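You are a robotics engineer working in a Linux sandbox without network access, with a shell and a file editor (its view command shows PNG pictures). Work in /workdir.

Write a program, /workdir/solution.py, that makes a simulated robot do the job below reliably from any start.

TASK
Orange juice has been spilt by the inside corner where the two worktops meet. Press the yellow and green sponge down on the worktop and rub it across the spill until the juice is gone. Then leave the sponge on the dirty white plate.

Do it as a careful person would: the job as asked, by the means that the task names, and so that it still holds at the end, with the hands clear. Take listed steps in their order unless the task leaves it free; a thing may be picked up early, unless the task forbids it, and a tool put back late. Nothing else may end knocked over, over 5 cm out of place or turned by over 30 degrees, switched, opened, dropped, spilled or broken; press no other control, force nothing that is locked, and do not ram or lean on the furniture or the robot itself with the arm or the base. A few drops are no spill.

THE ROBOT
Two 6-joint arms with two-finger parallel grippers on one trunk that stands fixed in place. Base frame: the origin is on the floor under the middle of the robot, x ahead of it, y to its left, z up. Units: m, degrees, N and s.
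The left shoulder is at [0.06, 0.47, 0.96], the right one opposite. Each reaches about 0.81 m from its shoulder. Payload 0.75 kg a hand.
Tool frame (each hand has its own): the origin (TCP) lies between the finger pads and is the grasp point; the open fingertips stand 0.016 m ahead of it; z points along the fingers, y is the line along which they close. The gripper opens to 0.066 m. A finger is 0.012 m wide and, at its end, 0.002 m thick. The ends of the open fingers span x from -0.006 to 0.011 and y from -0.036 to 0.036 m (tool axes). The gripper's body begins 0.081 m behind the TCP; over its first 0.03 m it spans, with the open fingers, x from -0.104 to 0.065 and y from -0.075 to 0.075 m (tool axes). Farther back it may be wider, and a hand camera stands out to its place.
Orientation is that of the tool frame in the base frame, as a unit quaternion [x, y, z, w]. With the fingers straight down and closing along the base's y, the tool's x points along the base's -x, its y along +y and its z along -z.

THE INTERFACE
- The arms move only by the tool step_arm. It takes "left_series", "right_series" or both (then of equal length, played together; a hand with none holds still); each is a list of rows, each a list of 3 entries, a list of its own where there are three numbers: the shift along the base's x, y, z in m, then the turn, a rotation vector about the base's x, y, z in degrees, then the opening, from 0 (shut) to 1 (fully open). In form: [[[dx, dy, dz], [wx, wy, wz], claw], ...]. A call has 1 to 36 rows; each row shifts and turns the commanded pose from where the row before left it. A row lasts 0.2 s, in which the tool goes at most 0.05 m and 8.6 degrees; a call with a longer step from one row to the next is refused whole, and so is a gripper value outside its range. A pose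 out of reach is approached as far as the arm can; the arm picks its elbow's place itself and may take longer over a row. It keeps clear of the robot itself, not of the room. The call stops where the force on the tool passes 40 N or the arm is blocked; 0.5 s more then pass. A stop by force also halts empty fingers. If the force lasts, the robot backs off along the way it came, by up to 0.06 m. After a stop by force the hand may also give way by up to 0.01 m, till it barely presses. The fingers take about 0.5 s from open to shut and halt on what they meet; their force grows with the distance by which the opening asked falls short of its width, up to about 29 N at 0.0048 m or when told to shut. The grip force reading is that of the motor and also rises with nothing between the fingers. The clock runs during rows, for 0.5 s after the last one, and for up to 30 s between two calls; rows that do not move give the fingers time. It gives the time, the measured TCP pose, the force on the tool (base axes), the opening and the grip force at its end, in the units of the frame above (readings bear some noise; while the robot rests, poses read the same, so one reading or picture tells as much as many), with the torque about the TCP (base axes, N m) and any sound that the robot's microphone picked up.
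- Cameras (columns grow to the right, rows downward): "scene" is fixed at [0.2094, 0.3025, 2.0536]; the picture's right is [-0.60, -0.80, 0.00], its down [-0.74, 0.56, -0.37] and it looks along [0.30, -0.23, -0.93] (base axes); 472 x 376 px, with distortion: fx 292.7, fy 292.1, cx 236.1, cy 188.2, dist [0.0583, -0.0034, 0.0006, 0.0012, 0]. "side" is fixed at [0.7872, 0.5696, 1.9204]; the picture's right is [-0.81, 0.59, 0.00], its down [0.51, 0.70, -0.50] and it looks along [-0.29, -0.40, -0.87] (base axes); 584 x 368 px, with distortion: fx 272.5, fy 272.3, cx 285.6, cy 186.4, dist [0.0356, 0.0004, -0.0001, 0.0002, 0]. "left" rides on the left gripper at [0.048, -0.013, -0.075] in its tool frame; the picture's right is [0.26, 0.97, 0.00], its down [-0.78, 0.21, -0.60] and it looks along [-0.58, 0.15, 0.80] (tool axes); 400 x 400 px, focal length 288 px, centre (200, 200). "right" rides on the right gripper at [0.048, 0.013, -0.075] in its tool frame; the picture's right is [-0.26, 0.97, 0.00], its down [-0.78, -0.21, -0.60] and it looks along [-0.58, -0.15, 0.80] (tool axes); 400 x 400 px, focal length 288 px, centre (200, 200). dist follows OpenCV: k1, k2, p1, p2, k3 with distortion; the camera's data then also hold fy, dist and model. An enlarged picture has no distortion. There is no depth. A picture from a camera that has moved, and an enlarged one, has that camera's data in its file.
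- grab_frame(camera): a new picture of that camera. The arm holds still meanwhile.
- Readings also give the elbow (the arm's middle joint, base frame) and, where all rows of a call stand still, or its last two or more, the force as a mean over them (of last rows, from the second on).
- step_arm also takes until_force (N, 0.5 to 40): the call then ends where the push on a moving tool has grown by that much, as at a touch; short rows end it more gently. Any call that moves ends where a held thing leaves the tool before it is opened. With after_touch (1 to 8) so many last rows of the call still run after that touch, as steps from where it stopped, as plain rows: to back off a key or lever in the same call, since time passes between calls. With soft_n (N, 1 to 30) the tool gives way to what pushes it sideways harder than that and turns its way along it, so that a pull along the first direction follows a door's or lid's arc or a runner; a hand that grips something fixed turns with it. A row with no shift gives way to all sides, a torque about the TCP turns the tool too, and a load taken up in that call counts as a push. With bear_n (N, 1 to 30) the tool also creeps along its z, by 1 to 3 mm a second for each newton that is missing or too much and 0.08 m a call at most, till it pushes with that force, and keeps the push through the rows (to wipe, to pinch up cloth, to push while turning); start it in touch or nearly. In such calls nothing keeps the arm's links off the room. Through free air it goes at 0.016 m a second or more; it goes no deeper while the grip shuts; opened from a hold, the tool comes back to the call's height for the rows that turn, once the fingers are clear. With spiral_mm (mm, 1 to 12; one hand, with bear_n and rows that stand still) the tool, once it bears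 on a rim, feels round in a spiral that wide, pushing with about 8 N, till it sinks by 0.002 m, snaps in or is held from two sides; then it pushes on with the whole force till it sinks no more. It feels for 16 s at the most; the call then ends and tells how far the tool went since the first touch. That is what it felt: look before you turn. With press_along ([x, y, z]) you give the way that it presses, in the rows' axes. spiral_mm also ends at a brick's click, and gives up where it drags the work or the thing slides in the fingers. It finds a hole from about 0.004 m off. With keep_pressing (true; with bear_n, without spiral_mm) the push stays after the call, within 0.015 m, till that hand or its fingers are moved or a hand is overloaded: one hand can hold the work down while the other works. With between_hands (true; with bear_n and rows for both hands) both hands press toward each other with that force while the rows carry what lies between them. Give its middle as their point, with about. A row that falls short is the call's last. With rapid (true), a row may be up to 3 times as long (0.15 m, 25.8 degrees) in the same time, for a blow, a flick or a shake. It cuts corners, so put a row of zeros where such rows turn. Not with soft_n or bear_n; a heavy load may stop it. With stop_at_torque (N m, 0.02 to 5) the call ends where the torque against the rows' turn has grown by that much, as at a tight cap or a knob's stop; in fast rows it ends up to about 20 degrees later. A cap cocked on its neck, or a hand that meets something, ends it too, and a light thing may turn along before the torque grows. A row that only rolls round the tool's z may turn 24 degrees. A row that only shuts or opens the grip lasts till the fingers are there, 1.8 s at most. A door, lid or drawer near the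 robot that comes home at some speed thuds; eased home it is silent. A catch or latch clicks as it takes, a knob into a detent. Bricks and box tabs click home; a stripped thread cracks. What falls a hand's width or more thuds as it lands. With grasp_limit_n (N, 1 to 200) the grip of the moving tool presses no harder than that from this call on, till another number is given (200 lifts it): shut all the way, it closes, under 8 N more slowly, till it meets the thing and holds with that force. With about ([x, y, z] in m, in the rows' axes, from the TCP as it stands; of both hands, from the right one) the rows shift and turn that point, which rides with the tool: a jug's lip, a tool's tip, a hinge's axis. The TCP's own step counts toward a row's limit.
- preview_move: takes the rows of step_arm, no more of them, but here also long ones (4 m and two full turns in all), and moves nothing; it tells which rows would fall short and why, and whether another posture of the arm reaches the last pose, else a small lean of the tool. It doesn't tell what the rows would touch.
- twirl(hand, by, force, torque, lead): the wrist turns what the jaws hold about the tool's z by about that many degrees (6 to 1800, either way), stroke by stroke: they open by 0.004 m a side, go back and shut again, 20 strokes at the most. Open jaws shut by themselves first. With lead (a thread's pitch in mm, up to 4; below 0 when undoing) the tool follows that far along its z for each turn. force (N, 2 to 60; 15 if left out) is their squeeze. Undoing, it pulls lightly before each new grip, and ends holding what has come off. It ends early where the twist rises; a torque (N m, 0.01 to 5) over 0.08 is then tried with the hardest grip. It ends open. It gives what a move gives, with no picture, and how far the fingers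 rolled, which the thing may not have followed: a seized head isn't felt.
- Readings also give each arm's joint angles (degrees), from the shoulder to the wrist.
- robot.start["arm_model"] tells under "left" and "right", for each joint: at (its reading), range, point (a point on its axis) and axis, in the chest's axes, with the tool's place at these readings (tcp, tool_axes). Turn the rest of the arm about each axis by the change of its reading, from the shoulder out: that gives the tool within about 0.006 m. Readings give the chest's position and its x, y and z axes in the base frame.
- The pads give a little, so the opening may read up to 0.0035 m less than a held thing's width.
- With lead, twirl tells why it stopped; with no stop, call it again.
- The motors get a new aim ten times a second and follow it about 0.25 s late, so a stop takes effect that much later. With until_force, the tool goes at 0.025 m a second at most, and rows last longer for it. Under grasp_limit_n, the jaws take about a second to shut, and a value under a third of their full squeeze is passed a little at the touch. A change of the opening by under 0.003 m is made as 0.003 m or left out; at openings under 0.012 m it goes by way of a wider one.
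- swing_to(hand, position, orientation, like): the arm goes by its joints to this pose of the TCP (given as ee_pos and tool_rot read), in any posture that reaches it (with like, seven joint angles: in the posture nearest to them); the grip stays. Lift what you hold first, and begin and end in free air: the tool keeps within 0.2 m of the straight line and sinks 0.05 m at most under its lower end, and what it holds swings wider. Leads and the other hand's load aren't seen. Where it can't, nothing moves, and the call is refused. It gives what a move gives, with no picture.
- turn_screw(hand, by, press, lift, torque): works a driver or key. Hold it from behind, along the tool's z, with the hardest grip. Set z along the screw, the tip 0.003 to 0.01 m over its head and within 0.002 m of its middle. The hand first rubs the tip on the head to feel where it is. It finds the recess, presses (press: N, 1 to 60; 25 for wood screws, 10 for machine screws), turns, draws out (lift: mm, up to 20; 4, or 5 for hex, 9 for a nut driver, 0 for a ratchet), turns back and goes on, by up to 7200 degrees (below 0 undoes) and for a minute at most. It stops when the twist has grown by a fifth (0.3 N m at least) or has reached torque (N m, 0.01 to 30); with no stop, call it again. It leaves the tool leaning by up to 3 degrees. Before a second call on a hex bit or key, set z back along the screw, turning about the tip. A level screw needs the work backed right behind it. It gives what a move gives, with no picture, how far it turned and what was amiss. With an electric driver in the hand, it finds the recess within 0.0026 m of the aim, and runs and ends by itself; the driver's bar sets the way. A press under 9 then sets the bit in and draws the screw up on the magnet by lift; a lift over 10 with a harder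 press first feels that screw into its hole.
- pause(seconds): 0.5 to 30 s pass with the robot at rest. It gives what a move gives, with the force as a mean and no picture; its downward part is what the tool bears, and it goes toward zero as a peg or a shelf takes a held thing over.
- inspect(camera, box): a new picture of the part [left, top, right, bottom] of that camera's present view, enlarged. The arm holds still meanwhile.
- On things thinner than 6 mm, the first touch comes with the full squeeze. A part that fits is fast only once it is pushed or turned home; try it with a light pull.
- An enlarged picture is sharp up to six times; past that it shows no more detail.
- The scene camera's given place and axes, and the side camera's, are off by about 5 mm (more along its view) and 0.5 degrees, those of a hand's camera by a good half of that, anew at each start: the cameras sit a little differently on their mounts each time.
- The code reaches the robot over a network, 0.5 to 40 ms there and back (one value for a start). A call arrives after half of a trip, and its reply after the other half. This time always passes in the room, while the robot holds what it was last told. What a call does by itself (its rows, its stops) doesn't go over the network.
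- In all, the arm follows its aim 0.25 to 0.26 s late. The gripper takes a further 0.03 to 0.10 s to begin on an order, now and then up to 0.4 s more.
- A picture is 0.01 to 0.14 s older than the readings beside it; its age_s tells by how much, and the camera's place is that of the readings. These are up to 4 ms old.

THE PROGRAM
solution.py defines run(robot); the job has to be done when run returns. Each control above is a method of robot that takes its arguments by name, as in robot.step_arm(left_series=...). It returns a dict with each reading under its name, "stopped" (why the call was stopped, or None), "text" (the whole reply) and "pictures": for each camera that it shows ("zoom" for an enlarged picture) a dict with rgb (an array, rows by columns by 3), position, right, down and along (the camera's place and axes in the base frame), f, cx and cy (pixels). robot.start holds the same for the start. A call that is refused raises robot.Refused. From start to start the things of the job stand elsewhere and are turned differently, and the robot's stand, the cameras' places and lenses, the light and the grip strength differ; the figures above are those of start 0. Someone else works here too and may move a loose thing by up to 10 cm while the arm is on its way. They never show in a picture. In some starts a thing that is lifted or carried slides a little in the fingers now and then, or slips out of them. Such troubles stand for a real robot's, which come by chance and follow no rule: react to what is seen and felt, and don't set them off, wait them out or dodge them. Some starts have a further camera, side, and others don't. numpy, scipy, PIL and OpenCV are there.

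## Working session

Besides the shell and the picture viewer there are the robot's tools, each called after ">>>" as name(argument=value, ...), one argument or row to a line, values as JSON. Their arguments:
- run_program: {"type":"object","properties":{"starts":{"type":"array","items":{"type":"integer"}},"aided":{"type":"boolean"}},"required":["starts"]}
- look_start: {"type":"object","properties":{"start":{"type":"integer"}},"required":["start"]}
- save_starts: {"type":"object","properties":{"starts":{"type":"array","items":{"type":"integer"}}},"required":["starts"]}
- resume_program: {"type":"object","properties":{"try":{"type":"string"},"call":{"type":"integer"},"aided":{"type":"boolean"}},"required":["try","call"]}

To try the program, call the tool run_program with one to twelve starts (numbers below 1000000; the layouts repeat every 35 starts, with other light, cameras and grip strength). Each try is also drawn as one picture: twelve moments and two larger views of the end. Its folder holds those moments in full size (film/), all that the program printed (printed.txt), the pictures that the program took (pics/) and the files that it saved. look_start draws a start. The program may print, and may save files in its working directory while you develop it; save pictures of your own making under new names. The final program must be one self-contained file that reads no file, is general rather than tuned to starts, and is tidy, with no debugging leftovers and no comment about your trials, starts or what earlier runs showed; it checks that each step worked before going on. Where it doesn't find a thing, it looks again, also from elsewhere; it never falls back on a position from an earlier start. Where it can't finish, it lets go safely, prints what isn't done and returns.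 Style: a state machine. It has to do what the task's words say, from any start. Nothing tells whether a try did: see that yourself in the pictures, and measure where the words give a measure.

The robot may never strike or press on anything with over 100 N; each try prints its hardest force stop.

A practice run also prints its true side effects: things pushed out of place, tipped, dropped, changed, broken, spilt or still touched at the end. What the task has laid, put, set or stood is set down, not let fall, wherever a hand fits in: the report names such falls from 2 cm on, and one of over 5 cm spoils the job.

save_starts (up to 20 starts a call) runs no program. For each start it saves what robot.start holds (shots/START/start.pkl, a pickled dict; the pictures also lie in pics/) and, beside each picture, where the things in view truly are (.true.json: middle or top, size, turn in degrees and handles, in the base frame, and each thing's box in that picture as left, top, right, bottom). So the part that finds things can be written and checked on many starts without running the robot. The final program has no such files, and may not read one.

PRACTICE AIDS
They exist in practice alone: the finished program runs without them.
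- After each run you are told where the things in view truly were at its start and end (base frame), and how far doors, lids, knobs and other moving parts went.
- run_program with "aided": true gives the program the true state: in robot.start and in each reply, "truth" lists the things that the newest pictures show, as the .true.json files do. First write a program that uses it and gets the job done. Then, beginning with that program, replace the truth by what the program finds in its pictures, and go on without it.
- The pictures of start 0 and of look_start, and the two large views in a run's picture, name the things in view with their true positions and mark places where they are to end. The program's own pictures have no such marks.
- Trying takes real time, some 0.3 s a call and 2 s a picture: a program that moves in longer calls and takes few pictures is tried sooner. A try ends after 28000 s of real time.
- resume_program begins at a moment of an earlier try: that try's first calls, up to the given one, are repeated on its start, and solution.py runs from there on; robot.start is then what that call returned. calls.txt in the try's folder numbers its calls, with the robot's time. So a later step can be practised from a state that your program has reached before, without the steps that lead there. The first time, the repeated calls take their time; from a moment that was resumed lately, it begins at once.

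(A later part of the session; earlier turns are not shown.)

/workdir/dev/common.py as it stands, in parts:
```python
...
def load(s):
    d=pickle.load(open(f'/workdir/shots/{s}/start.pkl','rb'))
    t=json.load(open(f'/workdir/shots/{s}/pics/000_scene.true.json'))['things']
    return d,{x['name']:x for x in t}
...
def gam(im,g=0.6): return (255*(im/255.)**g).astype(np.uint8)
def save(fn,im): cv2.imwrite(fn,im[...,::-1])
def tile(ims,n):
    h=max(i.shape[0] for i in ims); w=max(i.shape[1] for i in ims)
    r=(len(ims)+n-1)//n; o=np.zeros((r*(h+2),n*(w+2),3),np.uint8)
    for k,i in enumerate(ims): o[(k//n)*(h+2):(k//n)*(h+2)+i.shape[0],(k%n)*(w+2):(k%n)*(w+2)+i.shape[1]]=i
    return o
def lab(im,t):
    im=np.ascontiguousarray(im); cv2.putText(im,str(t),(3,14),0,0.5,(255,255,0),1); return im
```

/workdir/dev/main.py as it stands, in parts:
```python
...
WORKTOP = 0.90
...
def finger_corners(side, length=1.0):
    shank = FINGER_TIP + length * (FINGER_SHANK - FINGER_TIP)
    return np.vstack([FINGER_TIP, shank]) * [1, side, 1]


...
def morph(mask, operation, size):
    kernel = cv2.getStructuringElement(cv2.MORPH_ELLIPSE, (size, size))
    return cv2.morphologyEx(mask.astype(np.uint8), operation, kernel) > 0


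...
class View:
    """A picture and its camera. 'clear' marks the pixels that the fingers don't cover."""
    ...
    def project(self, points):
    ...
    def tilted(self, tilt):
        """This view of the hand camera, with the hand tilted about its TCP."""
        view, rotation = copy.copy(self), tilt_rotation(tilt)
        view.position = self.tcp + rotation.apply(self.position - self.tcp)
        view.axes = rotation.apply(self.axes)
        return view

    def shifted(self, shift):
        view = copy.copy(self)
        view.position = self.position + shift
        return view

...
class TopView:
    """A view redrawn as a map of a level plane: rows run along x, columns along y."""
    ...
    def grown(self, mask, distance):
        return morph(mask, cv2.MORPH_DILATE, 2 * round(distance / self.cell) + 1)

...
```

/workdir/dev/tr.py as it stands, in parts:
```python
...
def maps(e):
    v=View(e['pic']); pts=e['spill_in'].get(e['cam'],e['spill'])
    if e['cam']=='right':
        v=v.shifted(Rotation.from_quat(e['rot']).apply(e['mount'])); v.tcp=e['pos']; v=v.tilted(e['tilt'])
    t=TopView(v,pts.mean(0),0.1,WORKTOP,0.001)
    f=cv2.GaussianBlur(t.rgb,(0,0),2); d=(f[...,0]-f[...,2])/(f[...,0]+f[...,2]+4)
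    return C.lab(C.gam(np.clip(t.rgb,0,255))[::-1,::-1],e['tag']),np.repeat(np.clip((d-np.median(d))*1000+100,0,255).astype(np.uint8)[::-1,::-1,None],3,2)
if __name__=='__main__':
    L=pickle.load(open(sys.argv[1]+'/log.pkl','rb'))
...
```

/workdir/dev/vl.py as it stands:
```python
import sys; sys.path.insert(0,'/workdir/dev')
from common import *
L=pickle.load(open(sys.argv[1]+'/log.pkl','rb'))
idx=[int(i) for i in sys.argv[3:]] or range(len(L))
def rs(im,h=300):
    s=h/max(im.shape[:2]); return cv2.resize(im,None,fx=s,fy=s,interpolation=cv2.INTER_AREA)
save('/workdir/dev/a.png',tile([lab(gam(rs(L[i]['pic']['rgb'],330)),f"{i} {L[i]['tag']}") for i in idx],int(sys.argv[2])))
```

```bash
cd /workdir; cut -c1-220 runs/007_start2/log.txt | head -220; ls runs/007_start2
```

```text
== survey t0.0 pic 0
  . t5.8 n15 d[-0.1313 -0.4243  0.0033] c1.00 p[0.1997, -0.6766, 1.1215] F[-4.5, 9.0, -8.9] gap 0.0659 gf 0.1   
  . pic 0 true sponge [0.47, -0.41, 0.916] 0.932
  . pic 1 true sponge [0.47, -0.41, 0.916] 0.932
  spot_plate 0.91 [ 0.435  -0.2525]
  spot_plate 0.92 [ 0.4325 -0.26  ]
  spot_spill 0.17 [ 0.4628 -0.5758] n1141
  spot_spill 0.27 [ 0.4629 -0.5908] n1472
  . pic 2 true sponge [0.47, -0.41, 0.916] 0.932
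  spot_spill 0.20 [ 0.4638 -0.5772] n1210
  . pic 3 true sponge [0.47, -0.41, 0.916] 0.932
  spot_spill 0.32 [ 0.4622 -0.59  ] n1401
== calibrate t5.8 pic 4
  . t9.8 n16 d[ 0.1728  0.4046 -0.1215] c1.00 p[0.3669, -0.2783, 1.0006] F[-10.4, -7.2, -2.8] gap 0.0659 gf 0.0   
  . pic 4 true sponge [0.47, -0.41, 0.916] 0.932
  fit_camera_mount None
  spot_plate 0.48 [ 0.4325 -0.255 ]
  . t10.5 n1 d[ 0.0056  0.0233 -0.0156] c1.00 p[0.3742, -0.2567, 0.985] F[-10.4, -9.0, -4.3] gap 0.0659 gf 0.1   
  . pic 5 true sponge [0.47, -0.41, 0.916] 0.932
  fit_camera_mount [-0.0018 -0.0005  0.0012]
== view_spill t10.5 pic 6
  . t11.2 n1 d[0.    0.    0.015] c1.00 p[0.3747, -0.2543, 0.9941] F[-6.9, -6.5, -5.7] gap 0.0659 gf 0.0   
  . t12.0 n1 d[-0.0005 -0.0024  0.0059] c1.00 p[0.3738, -0.2551, 0.9973] F[-4.5, -1.5, -7.5] gap 0.0659 gf 0.0   
  . t14.9 n12 d[ 0.0391 -0.3357  0.0527] c1.00 p[0.4111, -0.5883, 1.0574] F[-12.9, 4.7, -7.6] gap 0.0659 gf 0.0   
  . pic 6 true sponge [0.47, -0.41, 0.916] 0.932
  spot_spill 0.28 [ 0.4529 -0.5732] n1287
== align t14.9 pic 7
  . t17.2 n9 d[-0.0211  0.1683 -0.0209] c1.00 p[0.3972, -0.4234, 1.0307] F[13.5, 2.6, 3.6] gap 0.0659 gf 0.1   
  . t17.9 n1 d[-0.0072  0.0034  0.0058] c1.00 p[0.3906, -0.4201, 1.0374] F[13.9, 1.3, 5.8] gap 0.0659 gf 0.1   
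  . pic 7 true sponge [0.47, -0.41, 0.916] 0.932
  fit_sponge misfit 0.49 at [ 0.4746 -0.4103  0.916 ] h -0.7 z0.0315 tilt [ 1.6 -2.6]
  fit_sponge misfit 3.98 at [ 0.4079 -0.411   0.9781] h -0.4 z0.062 tilt [-0.7 23.5]
  . t19.4 n4 d[ 0.044   0.0102 -0.0506] c1.00 p[0.4283, -0.4101, 0.9918] F[-13.1, -3.3, -3.0] gap 0.0659 gf 0.0   
  . t20.1 n1 d[ 0.0063  0.0002 -0.005 ] c1.00 p[0.4344, -0.4085, 0.9867] F[-12.2, -2.9, -5.2] gap 0.0659 gf 0.1   
  . pic 8 true sponge [0.47, -0.41, 0.916] 0.932
  fit_sponge misfit 0.49 at [ 0.4737 -0.4099  0.9145] h -0.5 z0.0315 tilt [ 1.9 -2.2]
  . t21.0 n2 d[ 0.0273 -0.0013 -0.0204] c1.00 p[0.4598, -0.4091, 0.9661] F[-13.5, -1.7, -2.3] gap 0.0659 gf 0.0   
  . pic 9 true sponge [0.47, -0.41, 0.916] 0.932
  fit_sponge misfit 0.52 at [ 0.4723 -0.4104  0.9136] h -0.6 z0.0315 tilt [ 1.8 -1.7]
  . t21.8 n1 d[ 0.0125 -0.0013 -0.0087] c1.00 p[0.4733, -0.4094, 0.9573] F[-14.1, -2.4, -1.3] gap 0.0659 gf 0.0   
  . t22.5 n1 d[-0.001  -0.001   0.0001] c1.00 p[0.4743, -0.4096, 0.9563] F[-5.4, -1.1, -0.2] gap 0.0659 gf 0.1   
  . pic 10 true sponge [0.47, -0.41, 0.916] 0.932
  fit_sponge misfit 0.53 at [ 0.4722 -0.4107  0.9133] h -0.5 z0.0315 tilt [ 2.  -1.5]
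  spot_spill 0.28 [ 0.4577 -0.5673] n1319
== grasp t22.5 pic 11
  . t24.0 n5 d[ 0.      0.     -0.0327] c1.00 p[0.4769, -0.411, 0.9295] F[1.8, 1.0, 7.4] gap 0.0659 gf 0.2   
  . t24.7 n1 d[ 0.      0.     -0.0059] c1.00 p[0.4768, -0.4109, 0.9235] F[1.8, 1.1, 6.9] gap 0.0659 gf 0.1   
  . pic 11 true sponge [0.47, -0.41, 0.916] 0.932
  . t26.7 n3 d[0. 0. 0.] c0.30 p[0.4773, -0.4114, 0.923] F[4.3, 1.7, 7.3] gap 0.0231 gf 15.4   
  . t27.6 n2 d[0.     0.     0.0324] c0.30 p[0.4736, -0.4134, 0.9354] F[0.5, 0.1, -8.5] gap 0.0231 gf 15.2   
  . t28.6 n2 d[0.0037 0.002  0.02  ] c0.30 p[0.4781, -0.4102, 0.9557] F[0.7, -0.5, -9.5] gap 0.0231 gf 15.6   
  . pic 12 true sponge [0.471, -0.409, 0.946] 0.963
== wipe t28.6 pic 13
  . t31.7 n13 d[ 0.0018 -0.0786 -0.0053] c0.30 p[0.4798, -0.4864, 0.9651] F[-16.2, -1.4, -3.4] gap 0.0231 gf 14.9   
  . t32.4 n1 d[ 0.0001 -0.0024 -0.0147] c0.30 p[0.4839, -0.4891, 0.9562] F[2.0, 0.4, 5.7] gap 0.0231 gf 15.0   
  . t33.1 n1 d[-0.004   0.0003 -0.0058] c0.30 p[0.4788, -0.4883, 0.9479] F[3.9, 1.9, 5.4] gap 0.0231 gf 14.3   
  . t34.2 n3 d[ 0.0011 -0.0005 -0.0205] c0.30 p[0.48, -0.4893, 0.9294] F[2.6, 0.5, 6.0] gap 0.0231 gf 15.0   
  . t41.9 n36 d[-0.012 -0.     0.   ] c0.30 p[0.4732, -0.4993, 0.9205] F[19.2, -4.2, 12.0] gap 0.0235 gf 16.6 BEAR  
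  . t49.6 n36 d[-0.036  -0.0198  0.    ] c0.30 p[0.4377, -0.5019, 0.92] F[17.6, 8.7, 13.8] gap 0.0233 gf 16.3 BEAR  
  . t56.3 n31 d[0.     0.0197 0.    ] c0.30 p[0.4345, -0.5035, 0.9205] F[6.3, -8.0, 9.5] gap 0.0233 gf 15.7 BEAR  
== check t56.3 pic 13
  . t57.2 n2 d[0.     0.     0.0249] c0.30 p[0.4284, -0.4924, 0.9265] F[0.3, -1.1, -8.6] gap 0.0231 gf 15.2   
  . t58.1 n2 d[ 0.0061 -0.0111  0.0189] c0.30 p[0.4342, -0.4994, 0.9447] F[0.9, 1.4, -8.2] gap 0.0231 gf 14.9   
  . t60.5 n9 d[ 0.0235 -0.2174  0.0007] c0.30 p[0.4589, -0.7159, 0.9575] F[-14.5, 7.0, -2.8] gap 0.0231 gf 14.4   
  . t61.2 n1 d[-0.0012 -0.0009 -0.0121] c0.30 p[0.4577, -0.7184, 0.9462] F[-14.9, 5.8, -2.2] gap 0.0231 gf 15.4   
  . pic 13 true sponge [0.457, -0.715, 0.933] 0.951
  . pic 14 true sponge [0.457, -0.715, 0.933] 0.951
  . pic 15 true sponge [0.457, -0.715, 0.933] 0.951
== wipe t61.2 pic 16
  . t63.7 n10 d[0.0222 0.2296 0.0042] c0.30 p[0.4776, -0.492, 0.9427] F[-7.5, -1.3, -5.9] gap 0.0231 gf 14.6   
  . t64.4 n1 d[0.0023 0.0032 0.0077] c0.30 p[0.4804, -0.4882, 0.9477] F[-1.7, -0.7, -4.5] gap 0.0231 gf 15.2   
  . t65.5 n3 d[-0.0005 -0.0006 -0.0203] c0.30 p[0.4824, -0.4874, 0.9386] F[5.9, 0.3, 5.5] gap 0.0231 gf 15.0   
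  . t66.4 n2 d[-0.0025 -0.0014 -0.0112] c0.30 p[0.481, -0.4891, 0.9307] F[2.3, -1.3, 5.3] gap 0.0231 gf 14.4   
  . t74.1 n36 d[-0.012 -0.     0.   ] c0.30 p[0.4743, -0.498, 0.9205] F[18.4, -4.2, 12.1] gap 0.0233 gf 16.2 BEAR  
  . t81.8 n36 d[-0.036  -0.0198  0.    ] c0.30 p[0.4386, -0.4988, 0.9202] F[17.9, 8.3, 11.9] gap 0.0233 gf 16.2 BEAR  
  . t88.6 n31 d[0.     0.0197 0.    ] c0.30 p[0.4351, -0.5044, 0.9209] F[3.4, -11.1, 13.2] gap 0.0233 gf 15.6 BEAR  
== check t88.6 pic 16
  . t89.5 n2 d[0.     0.     0.0245] c0.30 p[0.4281, -0.4909, 0.9262] F[0.1, -1.6, -8.3] gap 0.0231 gf 15.2   
  . t90.4 n2 d[ 0.007  -0.0135  0.0192] c0.30 p[0.4359, -0.4999, 0.9432] F[0.7, 0.8, -9.0] gap 0.0231 gf 15.2   
  . t92.8 n9 d[ 0.0218 -0.2169  0.0022] c0.30 p[0.4571, -0.7169, 0.957] F[-15.8, 7.1, -3.0] gap 0.0231 gf 14.6   
  . t93.5 n1 d[ 0.0006  0.0001 -0.0116] c0.30 p[0.4571, -0.7172, 0.9458] F[-16.2, 6.6, -2.8] gap 0.0231 gf 14.9   
  . pic 16 true sponge [0.457, -0.714, 0.934] 0.952
  . pic 17 true sponge [0.457, -0.714, 0.934] 0.952
  . pic 18 true sponge [0.457, -0.714, 0.934] 0.952
== wipe t93.5 pic 19
  . t96.2 n10 d[0.0228 0.2284 0.0046] c0.30 p[0.4822, -0.4933, 0.9474] F[-11.1, -2.4, -5.5] gap 0.0231 gf 15.2   
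  . t97.3 n3 d[-0.0023  0.0045 -0.02  ] c0.30 p[0.4818, -0.4879, 0.9358] F[2.0, -0.2, 5.8] gap 0.0231 gf 15.0   
  . t98.2 n2 d[-0.0019 -0.0009 -0.0084] c0.30 p[0.4799, -0.4882, 0.9281] F[2.5, 0.2, 7.1] gap 0.0231 gf 15.3   
  . t106.1 n36 d[-0.012 -0.     0.   ] c0.30 p[0.4731, -0.498, 0.9205] F[18.2, -3.4, 10.9] gap 0.0233 gf 15.7 BEAR  
  . t113.8 n36 d[-0.036  -0.0198  0.    ] c0.30 p[0.4371, -0.4996, 0.9201] F[16.4, 8.1, 11.1] gap 0.0233 gf 16.1 BEAR  
  . t120.5 n31 d[0.     0.0197 0.    ] c0.30 p[0.4334, -0.503, 0.9204] F[1.3, -9.4, 6.3] gap 0.0233 gf 15.4 BEAR  
== check t120.5 pic 19
  . t121.4 n2 d[0.    0.    0.025] c0.30 p[0.4276, -0.4889, 0.9272] F[-0.2, -0.3, -8.5] gap 0.0231 gf 14.5   
  . t122.3 n2 d[ 0.0058 -0.0141  0.0182] c0.30 p[0.4338, -0.5003, 0.9442] F[3.2, 0.1, -7.7] gap 0.0231 gf 14.8   
  . t124.6 n9 d[ 0.0239 -0.2165  0.0012] c0.30 p[0.4602, -0.7163, 0.9543] F[-15.8, 7.3, -3.4] gap 0.0231 gf 15.4   
  . t125.3 n1 d[-0.0025 -0.0005 -0.0089] c0.30 p[0.4597, -0.7193, 0.9494] F[-0.8, -1.1, 4.4] gap 0.0231 gf 15.0   
  . pic 19 true sponge [0.46, -0.716, 0.938] 0.956
  . pic 20 true sponge [0.46, -0.716, 0.938] 0.956
  . pic 21 true sponge [0.46, -0.716, 0.938] 0.956
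== wipe t125.3 pic 22
  . t128.0 n10 d[0.0202 0.2305 0.001 ] c0.30 p[0.4764, -0.4898, 0.942] F[-9.8, -1.1, -4.5] gap 0.0231 gf 15.0   
  . t128.7 n1 d[0.0035 0.001  0.0084] c0.30 p[0.4805, -0.4891, 0.9482] F[-5.3, -1.6, -5.4] gap 0.0231 gf 14.7   
  . t129.8 n3 d[-0.0006  0.0003 -0.0208] c0.30 p[0.4821, -0.4872, 0.9388] F[5.2, 0.4, 4.9] gap 0.0231 gf 15.2   
  . t130.7 n2 d[-0.0022 -0.0016 -0.0114] c0.30 p[0.4802, -0.4886, 0.929] F[2.4, -0.2, 6.5] gap 0.0231 gf 14.5   
  . t138.4 n36 d[-0.012 -0.     0.   ] c0.30 p[0.4739, -0.4985, 0.9204] F[18.6, -3.0, 12.3] gap 0.0233 gf 15.9 BEAR  
  . t146.1 n36 d[-0.036  -0.0198  0.    ] c0.30 p[0.4385, -0.4982, 0.9201] F[16.9, 9.4, 13.3] gap 0.0231 gf 15.0 BEAR  
  . t152.8 n31 d[0.     0.0197 0.    ] c0.30 p[0.4346, -0.5007, 0.9204] F[2.7, -8.0, 9.3] gap 0.0233 gf 15.9 BEAR  
== check t152.8 pic 22
  . t153.7 n2 d[0.    0.    0.025] c0.30 p[0.4278, -0.4908, 0.9271] F[0.5, -1.9, -8.8] gap 0.0231 gf 15.2   
  . t154.6 n2 d[ 0.0068 -0.0099  0.0183] c0.30 p[0.4349, -0.4973, 0.9448] F[0.2, 1.1, -9.1] gap 0.0231 gf 14.7   
  . t156.9 n9 d[ 0.0228 -0.2195  0.0006] c0.30 p[0.4577, -0.7155, 0.9569] F[-14.5, 7.5, -2.6] gap 0.0231 gf 15.7   
  . t157.6 n1 d[-0.     -0.0013 -0.0115] c0.30 p[0.4582, -0.719, 0.9461] F[-16.7, 6.4, -3.2] gap 0.0231 gf 14.9   
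  . pic 22 true sponge [0.458, -0.716, 0.934] 0.953
  . pic 23 true sponge [0.458, -0.716, 0.934] 0.953
  . pic 24 true sponge [0.458, -0.716, 0.934] 0.953
== place t157.6 pic 25
  . pic 25 true sponge [0.458, -0.716, 0.934] 0.953
  . pic 26 true sponge [0.458, -0.716, 0.934] 0.953
  spot_plate 0.92 [ 0.505  -0.2175]
  spot_plate 0.92 [ 0.5025 -0.215 ]
  . t158.7 n2 d[0.     0.     0.0203] c0.30 p[0.4579, -0.7189, 0.9568] F[-7.2, 3.0, -5.8] gap 0.0231 gf 15.3   
  . t159.4 n1 d[ 0.0003 -0.0001  0.0096] c0.30 p[0.4593, -0.7177, 0.9579] F[4.2, -0.8, -5.8] gap 0.0231 gf 14.7   
  . t160.1 n1 d[-0.0011 -0.0013  0.0085] c0.30 p[0.4604, -0.7182, 0.9669] F[7.3, -2.8, -4.7] gap 0.0231 gf 14.8   
  . t164.8 n21 d[ 0.0421  0.5032 -0.0005] c0.30 p[0.5007, -0.2229, 0.9825] F[-15.3, -9.8, -5.5] gap 0.0231 gf 14.2   
  . t165.5 n1 d[ 0.0018  0.0079 -0.0161] c0.30 p[0.5021, -0.214, 0.9675] F[-16.3, -11.4, -4.7] gap 0.0231 gf 14.6   
  . pic 27 true sponge [0.495, -0.211, 0.958] 0.975
  . pic 28 true sponge [0.495, -0.211, 0.958] 0.975
  spot_plate 0.66 [ 0.505 -0.215]
  spot_plate 0.80 [ 0.5025 -0.215 ]
  . t167.1 n5 d[ 0.0004 -0.001  -0.0341] c0.30 p[0.505, -0.2116, 0.9386] F[2.0, 0.9, 6.5] gap 0.0231 gf 14.7   
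  . t167.8 n1 d[-0.0025 -0.0034 -0.0052] c0.30 p[0.5031, -0.2142, 0.9316] F[4.2, 3.3, 5.6] gap 0.0231 gf 14.8   
  . t170.3 n7 d[0. 0. 0.] c1.00 p[0.5026, -0.2149, 0.9302] F[-2.3, -1.9, 2.6] gap 0.0657 gf 0.0   
  . t172.2 n7 d[0.     0.     0.0698] c1.00 p[0.5022, -0.2144, 0.9768] F[0.5, 0.8, -8.5] gap 0.0657 gf 0.0   
  . t173.3 n3 d[ 0.0004 -0.0005  0.0232] c1.00 p[0.5031, -0.214, 1.0006] F[0.8, 1.5, -6.4] gap 0.0657 gf 0.0   
== verify t173.3 pic 29
  . t174.5 n3 d[-0.0506 -0.001   0.0494] c1.00 p[0.4547, -0.2152, 1.061] F[-5.6, -4.8, -7.9] gap 0.0657 gf 0.1   
  . pic 29 true sponge [0.495, -0.213, 0.922] 0.938
  . t177.4 n12 d[-0.047  -0.3521 -0.011 ] c1.00 p[0.4049, -0.5646, 1.0566] F[1.0, 1.1, -2.4] gap 0.0657 gf 0.0   
  . pic 30 true sponge [0.495, -0.213, 0.922] 0.938
  . t179.7 n9 d[-0.2049 -0.1154  0.0634] c1.00 p[0.2044, -0.683, 1.1186] F[1.7, -2.4, -7.5] gap 0.0657 gf 0.1   
calls.txt
film
film.png
log.pkl
log.txt
pics
printed.txt
solution.py
```

```bash
cd /workdir; python3 dev/vl.py runs/007_start2 6; python3 -c "
import pickle
L=pickle.load(open('runs/007_start2/log.pkl','rb'))
for i,e in enumerate(L): print(i,e['tag'],e['zoom'],e['pic']['rgb'].shape)"
```

```text
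0 survey scene False (376, 472, 3)
1 survey side False (368, 584, 3)
2 survey scene True (376, 472, 3)
3 survey side True (372, 584, 3)
4 calibrate right False (400, 400, 3)
5 calibrate right False (400, 400, 3)
6 view_spill right False (400, 400, 3)
7 align right False (400, 400, 3)
8 align right False (400, 400, 3)
9 align right False (400, 400, 3)
10 align right False (400, 400, 3)
11 grasp right False (400, 400, 3)
12 grasp right False (400, 400, 3)
13 check scene True (376, 472, 3)
14 check side True (372, 584, 3)
15 check right False (400, 400, 3)
16 check scene True (376, 472, 3)
17 check side True (372, 584, 3)
18 check right False (400, 400, 3)
19 check scene True (376, 472, 3)
20 check side True (372, 584, 3)
21 check right False (400, 400, 3)
22 check scene True (376, 472, 3)
23 check side True (372, 584, 3)
24 check right False (400, 400, 3)
25 place scene False (376, 472, 3)
26 place side False (368, 584, 3)
27 place scene False (376, 472, 3)
28 place side False (368, 584, 3)
29 verify right False (400, 400, 3)
30 verify right False (400, 400, 3)
```

View /workdir/dev/a.png

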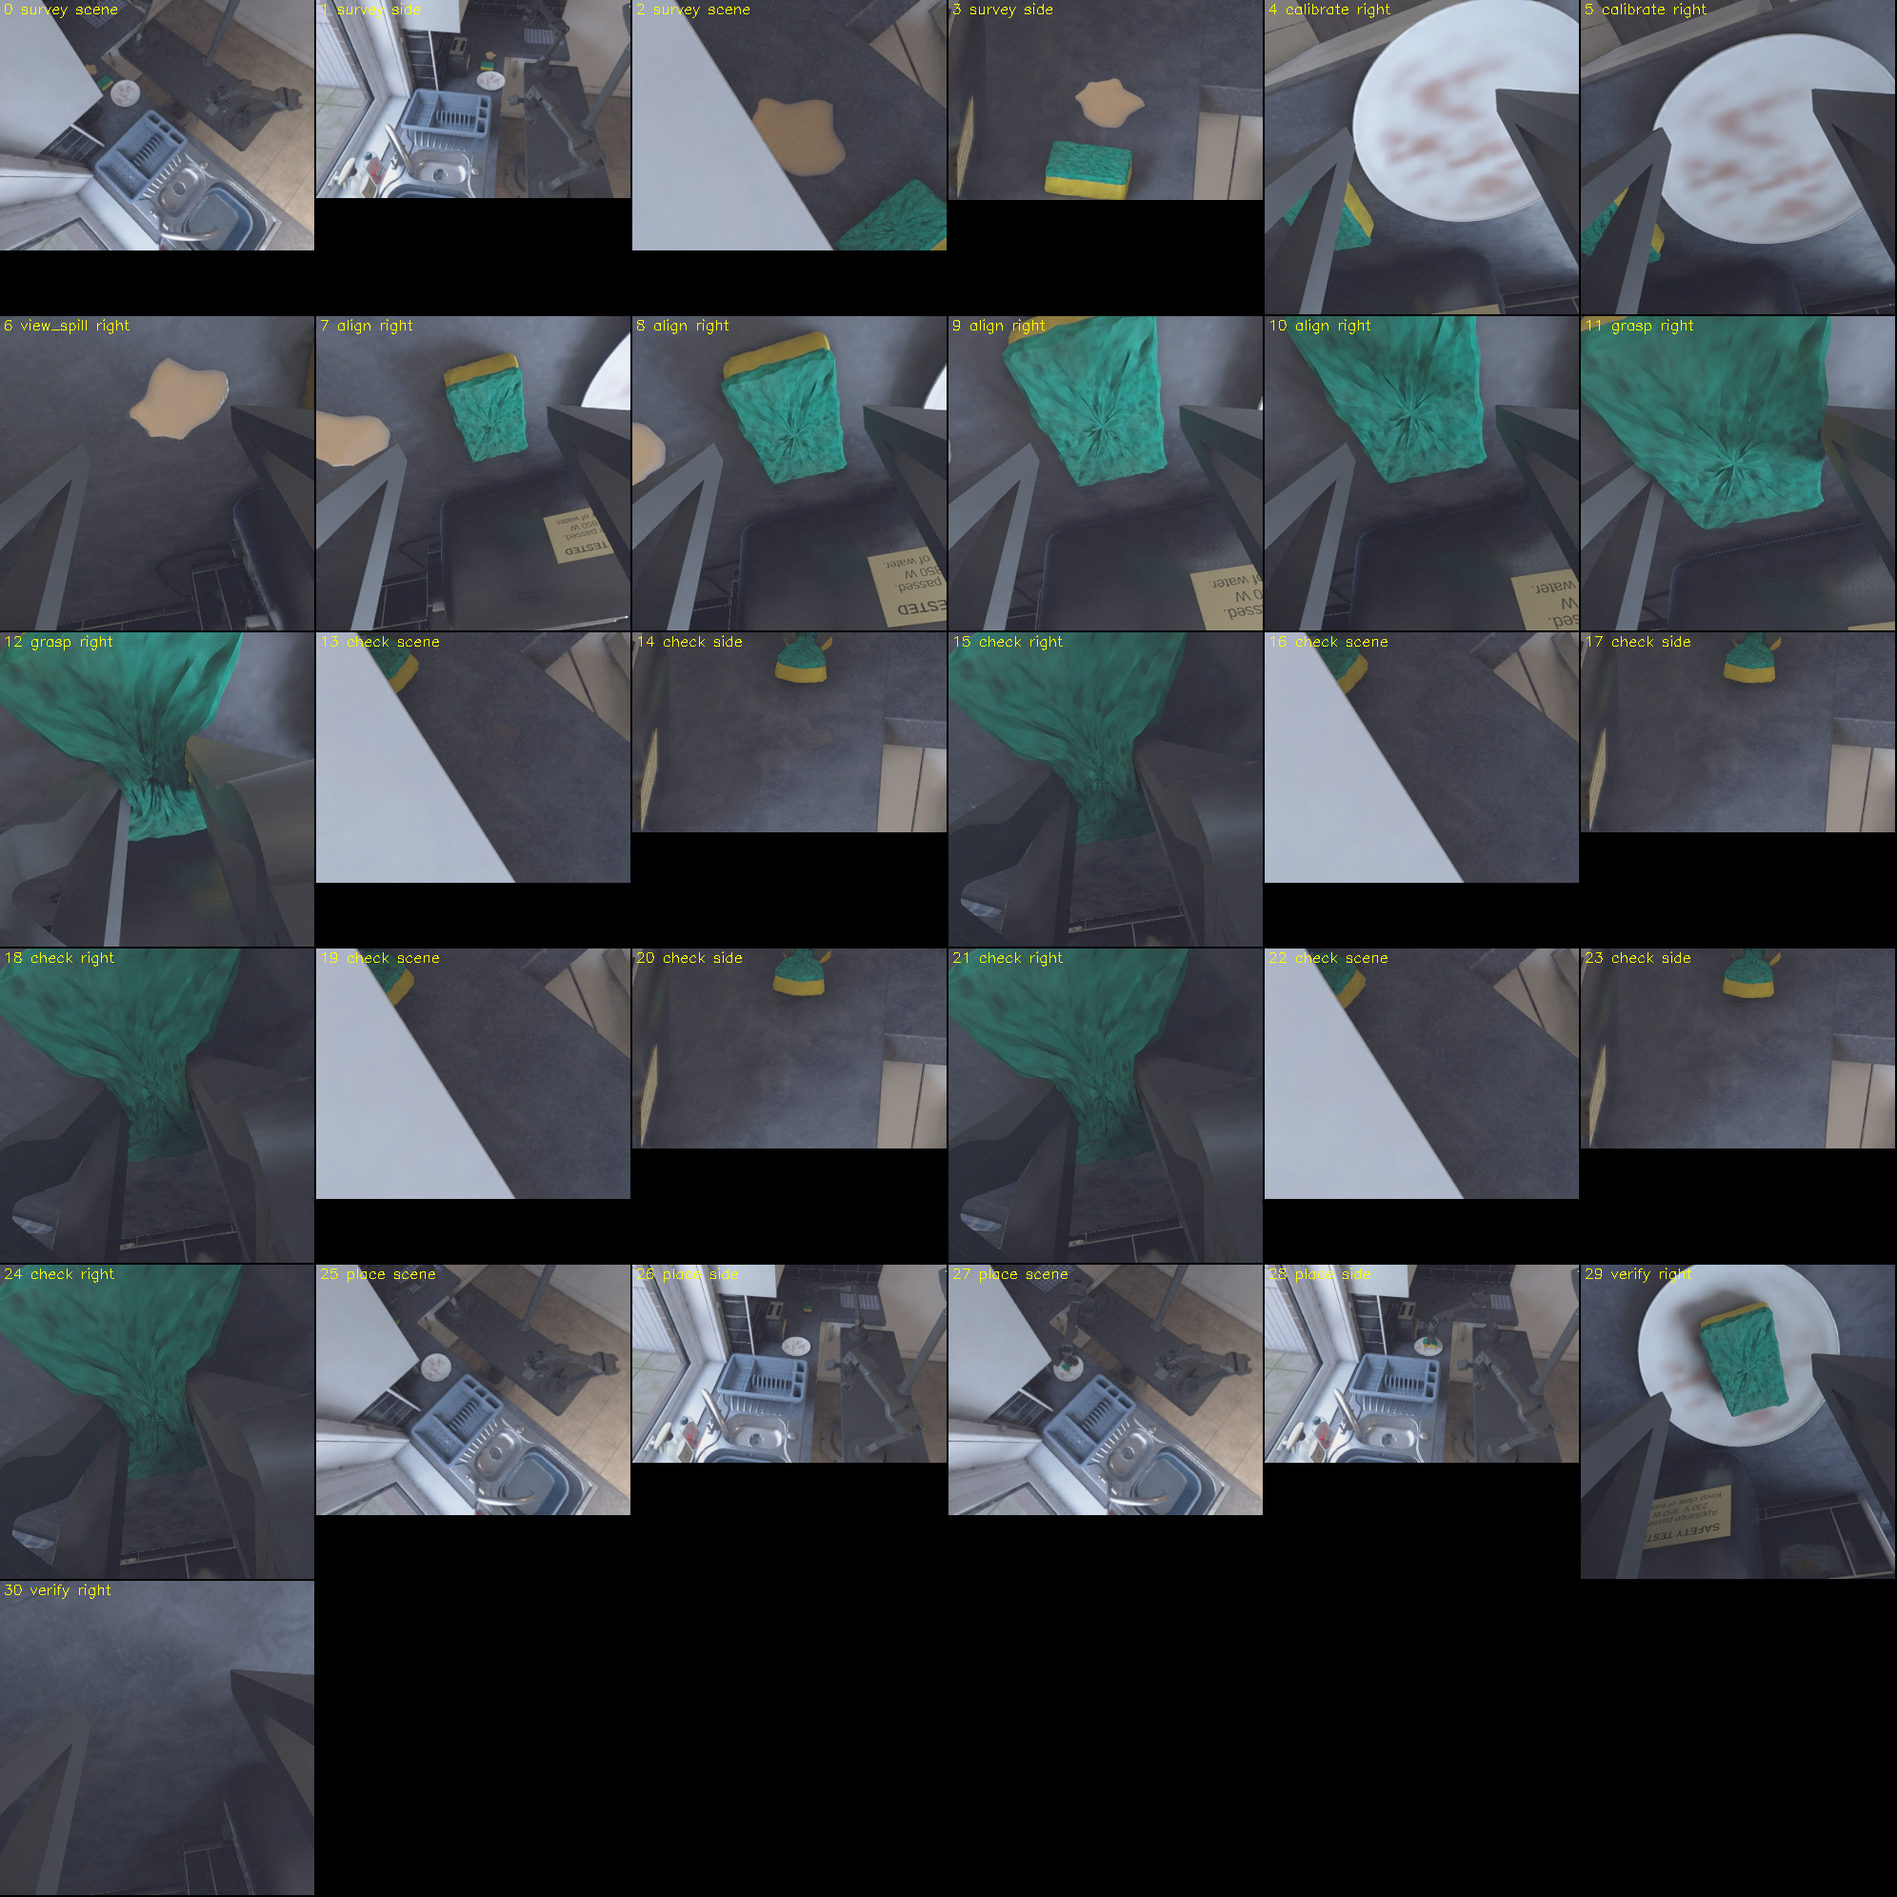

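```bash
cd /workdir; python3 -c "
import pickle
L=pickle.load(open('runs/007_start2/log.pkl','rb'))
for i in (2,13,16,30): print(i,[ (t['name'],t.get('centre'),t.get('size')) for t in L[i]['truth']])
print(L[2]['truth'][0])
for r in ('005','004'):
    L=pickle.load(open(f'runs/{r}_start2/log.pkl','rb'))
    print(type(L),len(L))
    for i,e in enumerate(L):
        try: print(i,e['tag'],list(e.keys()))
        except Exception as x: print(i,type(e))
" | cut -c1-900; cat runs/007_start2/printed.txt | head -20
```

```text
2 [('scouring sponge', [0.47, -0.41, 0.916], None), ('side plate', [0.43, -0.246, 0.91], [0.2, 0.197, 0.02]), ('tea towel', [0.02, -0.908, 0.902], None), ('waste knob', [0.449, 0.451, 0.91], None)]
13 [('scouring sponge', [0.457, -0.715, 0.933], None), ('side plate', [0.504, -0.224, 0.91], [0.2, 0.197, 0.02]), ('toaster cord', [0.771, -0.634, 0.91], None), ('waste knob', [0.449, 0.451, 0.91], None), ('toaster', [0.682, -0.395, 0.993], [0.276, 0.156, 0.186])]
16 [('scouring sponge', [0.457, -0.714, 0.934], None), ('side plate', [0.504, -0.224, 0.91], [0.2, 0.197, 0.02]), ('waste knob', [0.449, 0.451, 0.91], None), ('toaster', [0.682, -0.395, 0.993], [0.276, 0.156, 0.186])]
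30 [('scouring sponge', [0.495, -0.213, 0.922], None), ('side plate', [0.504, -0.224, 0.91], [0.2, 0.197, 0.02]), ('browning dial', [0.682, -0.539, 0.945], None), ('toaster', [0.682, -0.395, 0.993], [0.276, 0.156, 0.186]), ('waste knob', [0.449, 0.451, 0.91], None), ('toaster cord', [0.771, -0.634, 0.91], None)]
{'name': 'scouring sponge', 'centre': [0.47, -0.41, 0.916], 'corners': [[0.518, -0.382, 0.903], [0.425, -0.378, 0.903], [0.422, -0.438, 0.903], [0.514, -0.443, 0.903]], 'top_z': 0.932}
<class 'list'> 19
0 before ['tag', 'cam', 'pic', 'truth', 'pos', 'rot', 'last']
1 down ['tag', 'cam', 'pic', 'truth', 'pos', 'rot', 'last']
2 down ['tag', 'cam', 'pic', 'truth', 'pos', 'rot', 'last']
3 shut ['tag', 'cam', 'pic', 'truth', 'pos', 'rot', 'last']
4 shut ['tag', 'cam', 'pic', 'truth', 'pos', 'rot', 'last']
5 lift ['tag', 'cam', 'pic', 'truth', 'pos', 'rot', 'last']
6 over ['tag', 'cam', 'pic', 'truth', 'pos', 'rot', 'last']
7 over ['tag', 'cam', 'pic', 'truth', 'pos', 'rot', 'last']
8 touch ['tag', 'cam', 'pic', 'truth', 'pos', 'rot', 'last']
9 press ['tag', 'cam', 'pic', 'truth', 'pos', 'rot', 'last']
10 wipe- ['tag', 'cam', 'pic', 'truth', 'pos', 'rot', 'last']
11 wipe+ ['tag', 'cam', 'pic', 'truth', 'pos', 'rot', 'last']
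12 wipe- ['tag', 'cam', 'pic', 'truth', 'pos', 'rot', 'last']
13 wipe+ ['tag', 'cam', 'pic', 'truth', 'pos', 'rot', 'last']
14 wipe- ['tag', 'cam', 'pic', 'truth', 'pos', 'rot', 'last']
15 wipe+ ['tag', 'cam', 'pic', 'truth', 'pos', 'rot', 'last']
16 wipe2 ['tag', 'cam', 'pic', 'truth', 'pos', 'rot', 'last']
17 check ['tag', 'cam', 'pic', 'truth', 'pos', 'rot', 'last']
18 check ['tag', 'cam', 'pic', 'truth', 'pos', 'rot', 'last']
<class 'list'> 18
0 plate ['tag', 'cam', 'pic', 'truth', 'pos', 'rot', 'last']
1 hi ['tag', 'cam', 'pic', 'truth', 'pos', 'rot', 'last']
2 mid ['tag', 'cam', 'pic', 'truth', 'pos', 'rot', 'last']
3 low ['tag', 'cam', 'pic', 'truth', 'pos', 'rot', 'last']
4 lowest ['tag', 'cam', 'pic', 'truth', 'pos', 'rot', 'last']
5 down ['tag', 'cam', 'pic', 'truth', 'pos', 'rot', 'last']
6 down ['tag', 'cam', 'pic', 'truth', 'pos', 'rot', 'last']
7 shut ['tag', 'cam', 'pic', 'truth', 'pos', 'rot', 'last']
8 shut ['tag', 'cam', 'pic', 'truth', 'pos', 'rot', 'last']
9 lift ['tag', 'cam', 'pic', 'truth', 'pos', 'rot', 'last']
10 over ['tag', 'cam', 'pic', 'truth', 'pos', 'rot', 'last']
11 touch ['tag', 'cam', 'pic', 'truth', 'pos', 'rot', 'last']
12 press ['tag', 'cam', 'pic', 'truth', 'pos', 'rot', 'last']
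13 wipe1 ['tag', 'cam', 'pic', 'truth', 'pos', 'rot', 'last']
14 wipe2 ['tag', 'cam', 'pic', 'truth', 'pos', 'rot', 'last']
15 wipe2 ['tag', 'cam', 'pic', 'truth', 'pos', 'rot', 'last']
16 check ['tag', 'cam', 'pic', 'truth', 'pos', 'rot', 'last']
17 check ['tag', 'cam', 'pic', 'truth', 'pos', 'rot', 'last']
```

```bash
cd /workdir; python3 - <<'E'
import pickle,numpy as np
d=pickle.load(open('shots/2/start.pkl','rb'))
m=d['arm_model']['right']
print(type(m)); print(m if not isinstance(m,dict) else {k:(v if k!='joints' else [(j['at'],j['range']) for j in v]) for k,v in m.items()})
E
cat > dev/trace_try.py <<'E'
import sys; sys.path.insert(0,'/workdir/dev')
from main import *
import common as C, pickle
def warm_map(view, spill):
    middle=spill.mean(axis=0)
    top=TopView(view,middle,0.11,WORKTOP,0.001)
    red,green,blue=cv2.split(cv2.GaussianBlur(top.rgb,(0,0),2.5))
    warmth=(red-blue)/(red+blue+8)
    wet=np.zeros(top.seen.shape,np.uint8)
    cv2.fillConvexPoly(wet,cv2.convexHull(((spill-top.origin)/top.cell)[:,::-1].astype(np.int32)),1)
    zone=top.grown(wet,0.012)
    ring=top.grown(wet,0.04)&~zone&top.seen
    level=np.median(blue[ring])
    foreign=(blue>2.2*level+10)|(green-(red+blue)/2>0.15*green+3)
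    bare=top.seen&~top.grown(foreign,0.006)
    x,y=np.moveaxis((top.xy-middle)/0.1,-1,0)
    terms=np.dstack([np.ones_like(x),x,y])
    use=ring&bare
    for _ in range(4):
        k=np.linalg.lstsq(terms[use],warmth[use],rcond=None)[0]
        excess=warmth-terms@k
        use=ring&bare&(np.abs(excess)<3*np.median(np.abs(excess[ring&bare]))+0.002)
    return top,excess,zone,bare,ring
def viewof(e):
    v=View(e['pic'])
    if e['cam']=='right':
        R=Rotation.from_quat(e['rot'])
        v=v.shifted(R.apply(e['mount'])); v.tcp=e['pos']
        fingers=np.zeros(v.clear.shape,np.uint8)
        for side in (-1,1):
            px=v.project(v.tcp+R.apply(finger_corners(side,4.0))); cv2.fillConvexPoly(fingers,cv2.convexHull(px.astype(np.int32)),1)
        v.clear=~morph(fingers,cv2.MORPH_DILATE,19)
        v=v.tilted(e['tilt'])
    return v
def show(v,pts,tag):
    top,ex,zone,bare,ring=warm_map(v,pts)
    g=np.repeat(np.clip(ex*1500+100,0,255).astype(np.uint8)[...,None],3,2)
    g[~bare]=(0,0,120); g[zone&~morph(zone,cv2.MORPH_ERODE,3)]=(255,0,0)
    z=ex[zone&bare]
    t=f"{np.sort(z)[-60]:.3f} r{np.percentile(ex[ring&bare],99):.3f}"
    return C.lab(C.gam(np.clip(top.rgb,0,255))[::-1,::-1],tag),C.lab(g[::-1,::-1],t)
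if __name__=='__main__':
    out=[]
    for r in sys.argv[2:]:
        L=pickle.load(open(r+'/log.pkl','rb'))
        for i,e in enumerate(L):
            if (e['tag'].startswith('check') and e['zoom']) or (e['tag'].startswith('verify') and e['cam']=='right' and np.linalg.norm(e['pos'][:2]-e['spill'].mean(0))<0.1):
                pts=e['spill_in'].get(e['cam'],e['spill'])
                out.append(np.vstack(show(viewof(e),pts,f"{r.split('start')[-1]}:{i} {e['cam']}")))
    C.save('/workdir/dev/a.png',C.tile(out,int(sys.argv[1])))
E
python3 dev/trace_try.py 9 runs/007_start2
```

```text
<class 'dict'>
{'at': [38.35, -1.25, 0.0, 80.68, -0.04, 101.16, 38.28], 'range': [[-175.0, 175.0], [-104.0, 70.0], [0.0, 0.0], [2.0, 178.0], [-175.0, 175.0], [-105.0, 126.0], [-175.0, 175.0]], 'point': [[0.06, -0.47, -0.048], [0.06, -0.47, 0.0], [0.06, -0.47, 0.0], [0.1015, -0.4371, 0.3012], [0.2557, -0.3151, 0.3379], [0.3328, -0.2542, 0.3563], [0.332, -0.2549, 0.2515]], 'axis': [[0.0, 0.0, 1.0], [-0.6205, 0.7842, 0.0], [0.0, 0.0, 0.0], [-0.6205, 0.7842, 0.0], [0.7709, 0.6099, 0.1835], [-0.6204, 0.7843, -0.0008], [-0.0076, -0.007, -0.9999]], 'slides': [False, False, False, False, False, False, False], 'tcp': [0.3314, -0.2555, 0.1566], 'tool_axes': [[-1.0, -0.0003, 0.0068], [-0.0003, 1.0, -0.007], [-0.0068, -0.007, -1.0]]}
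```

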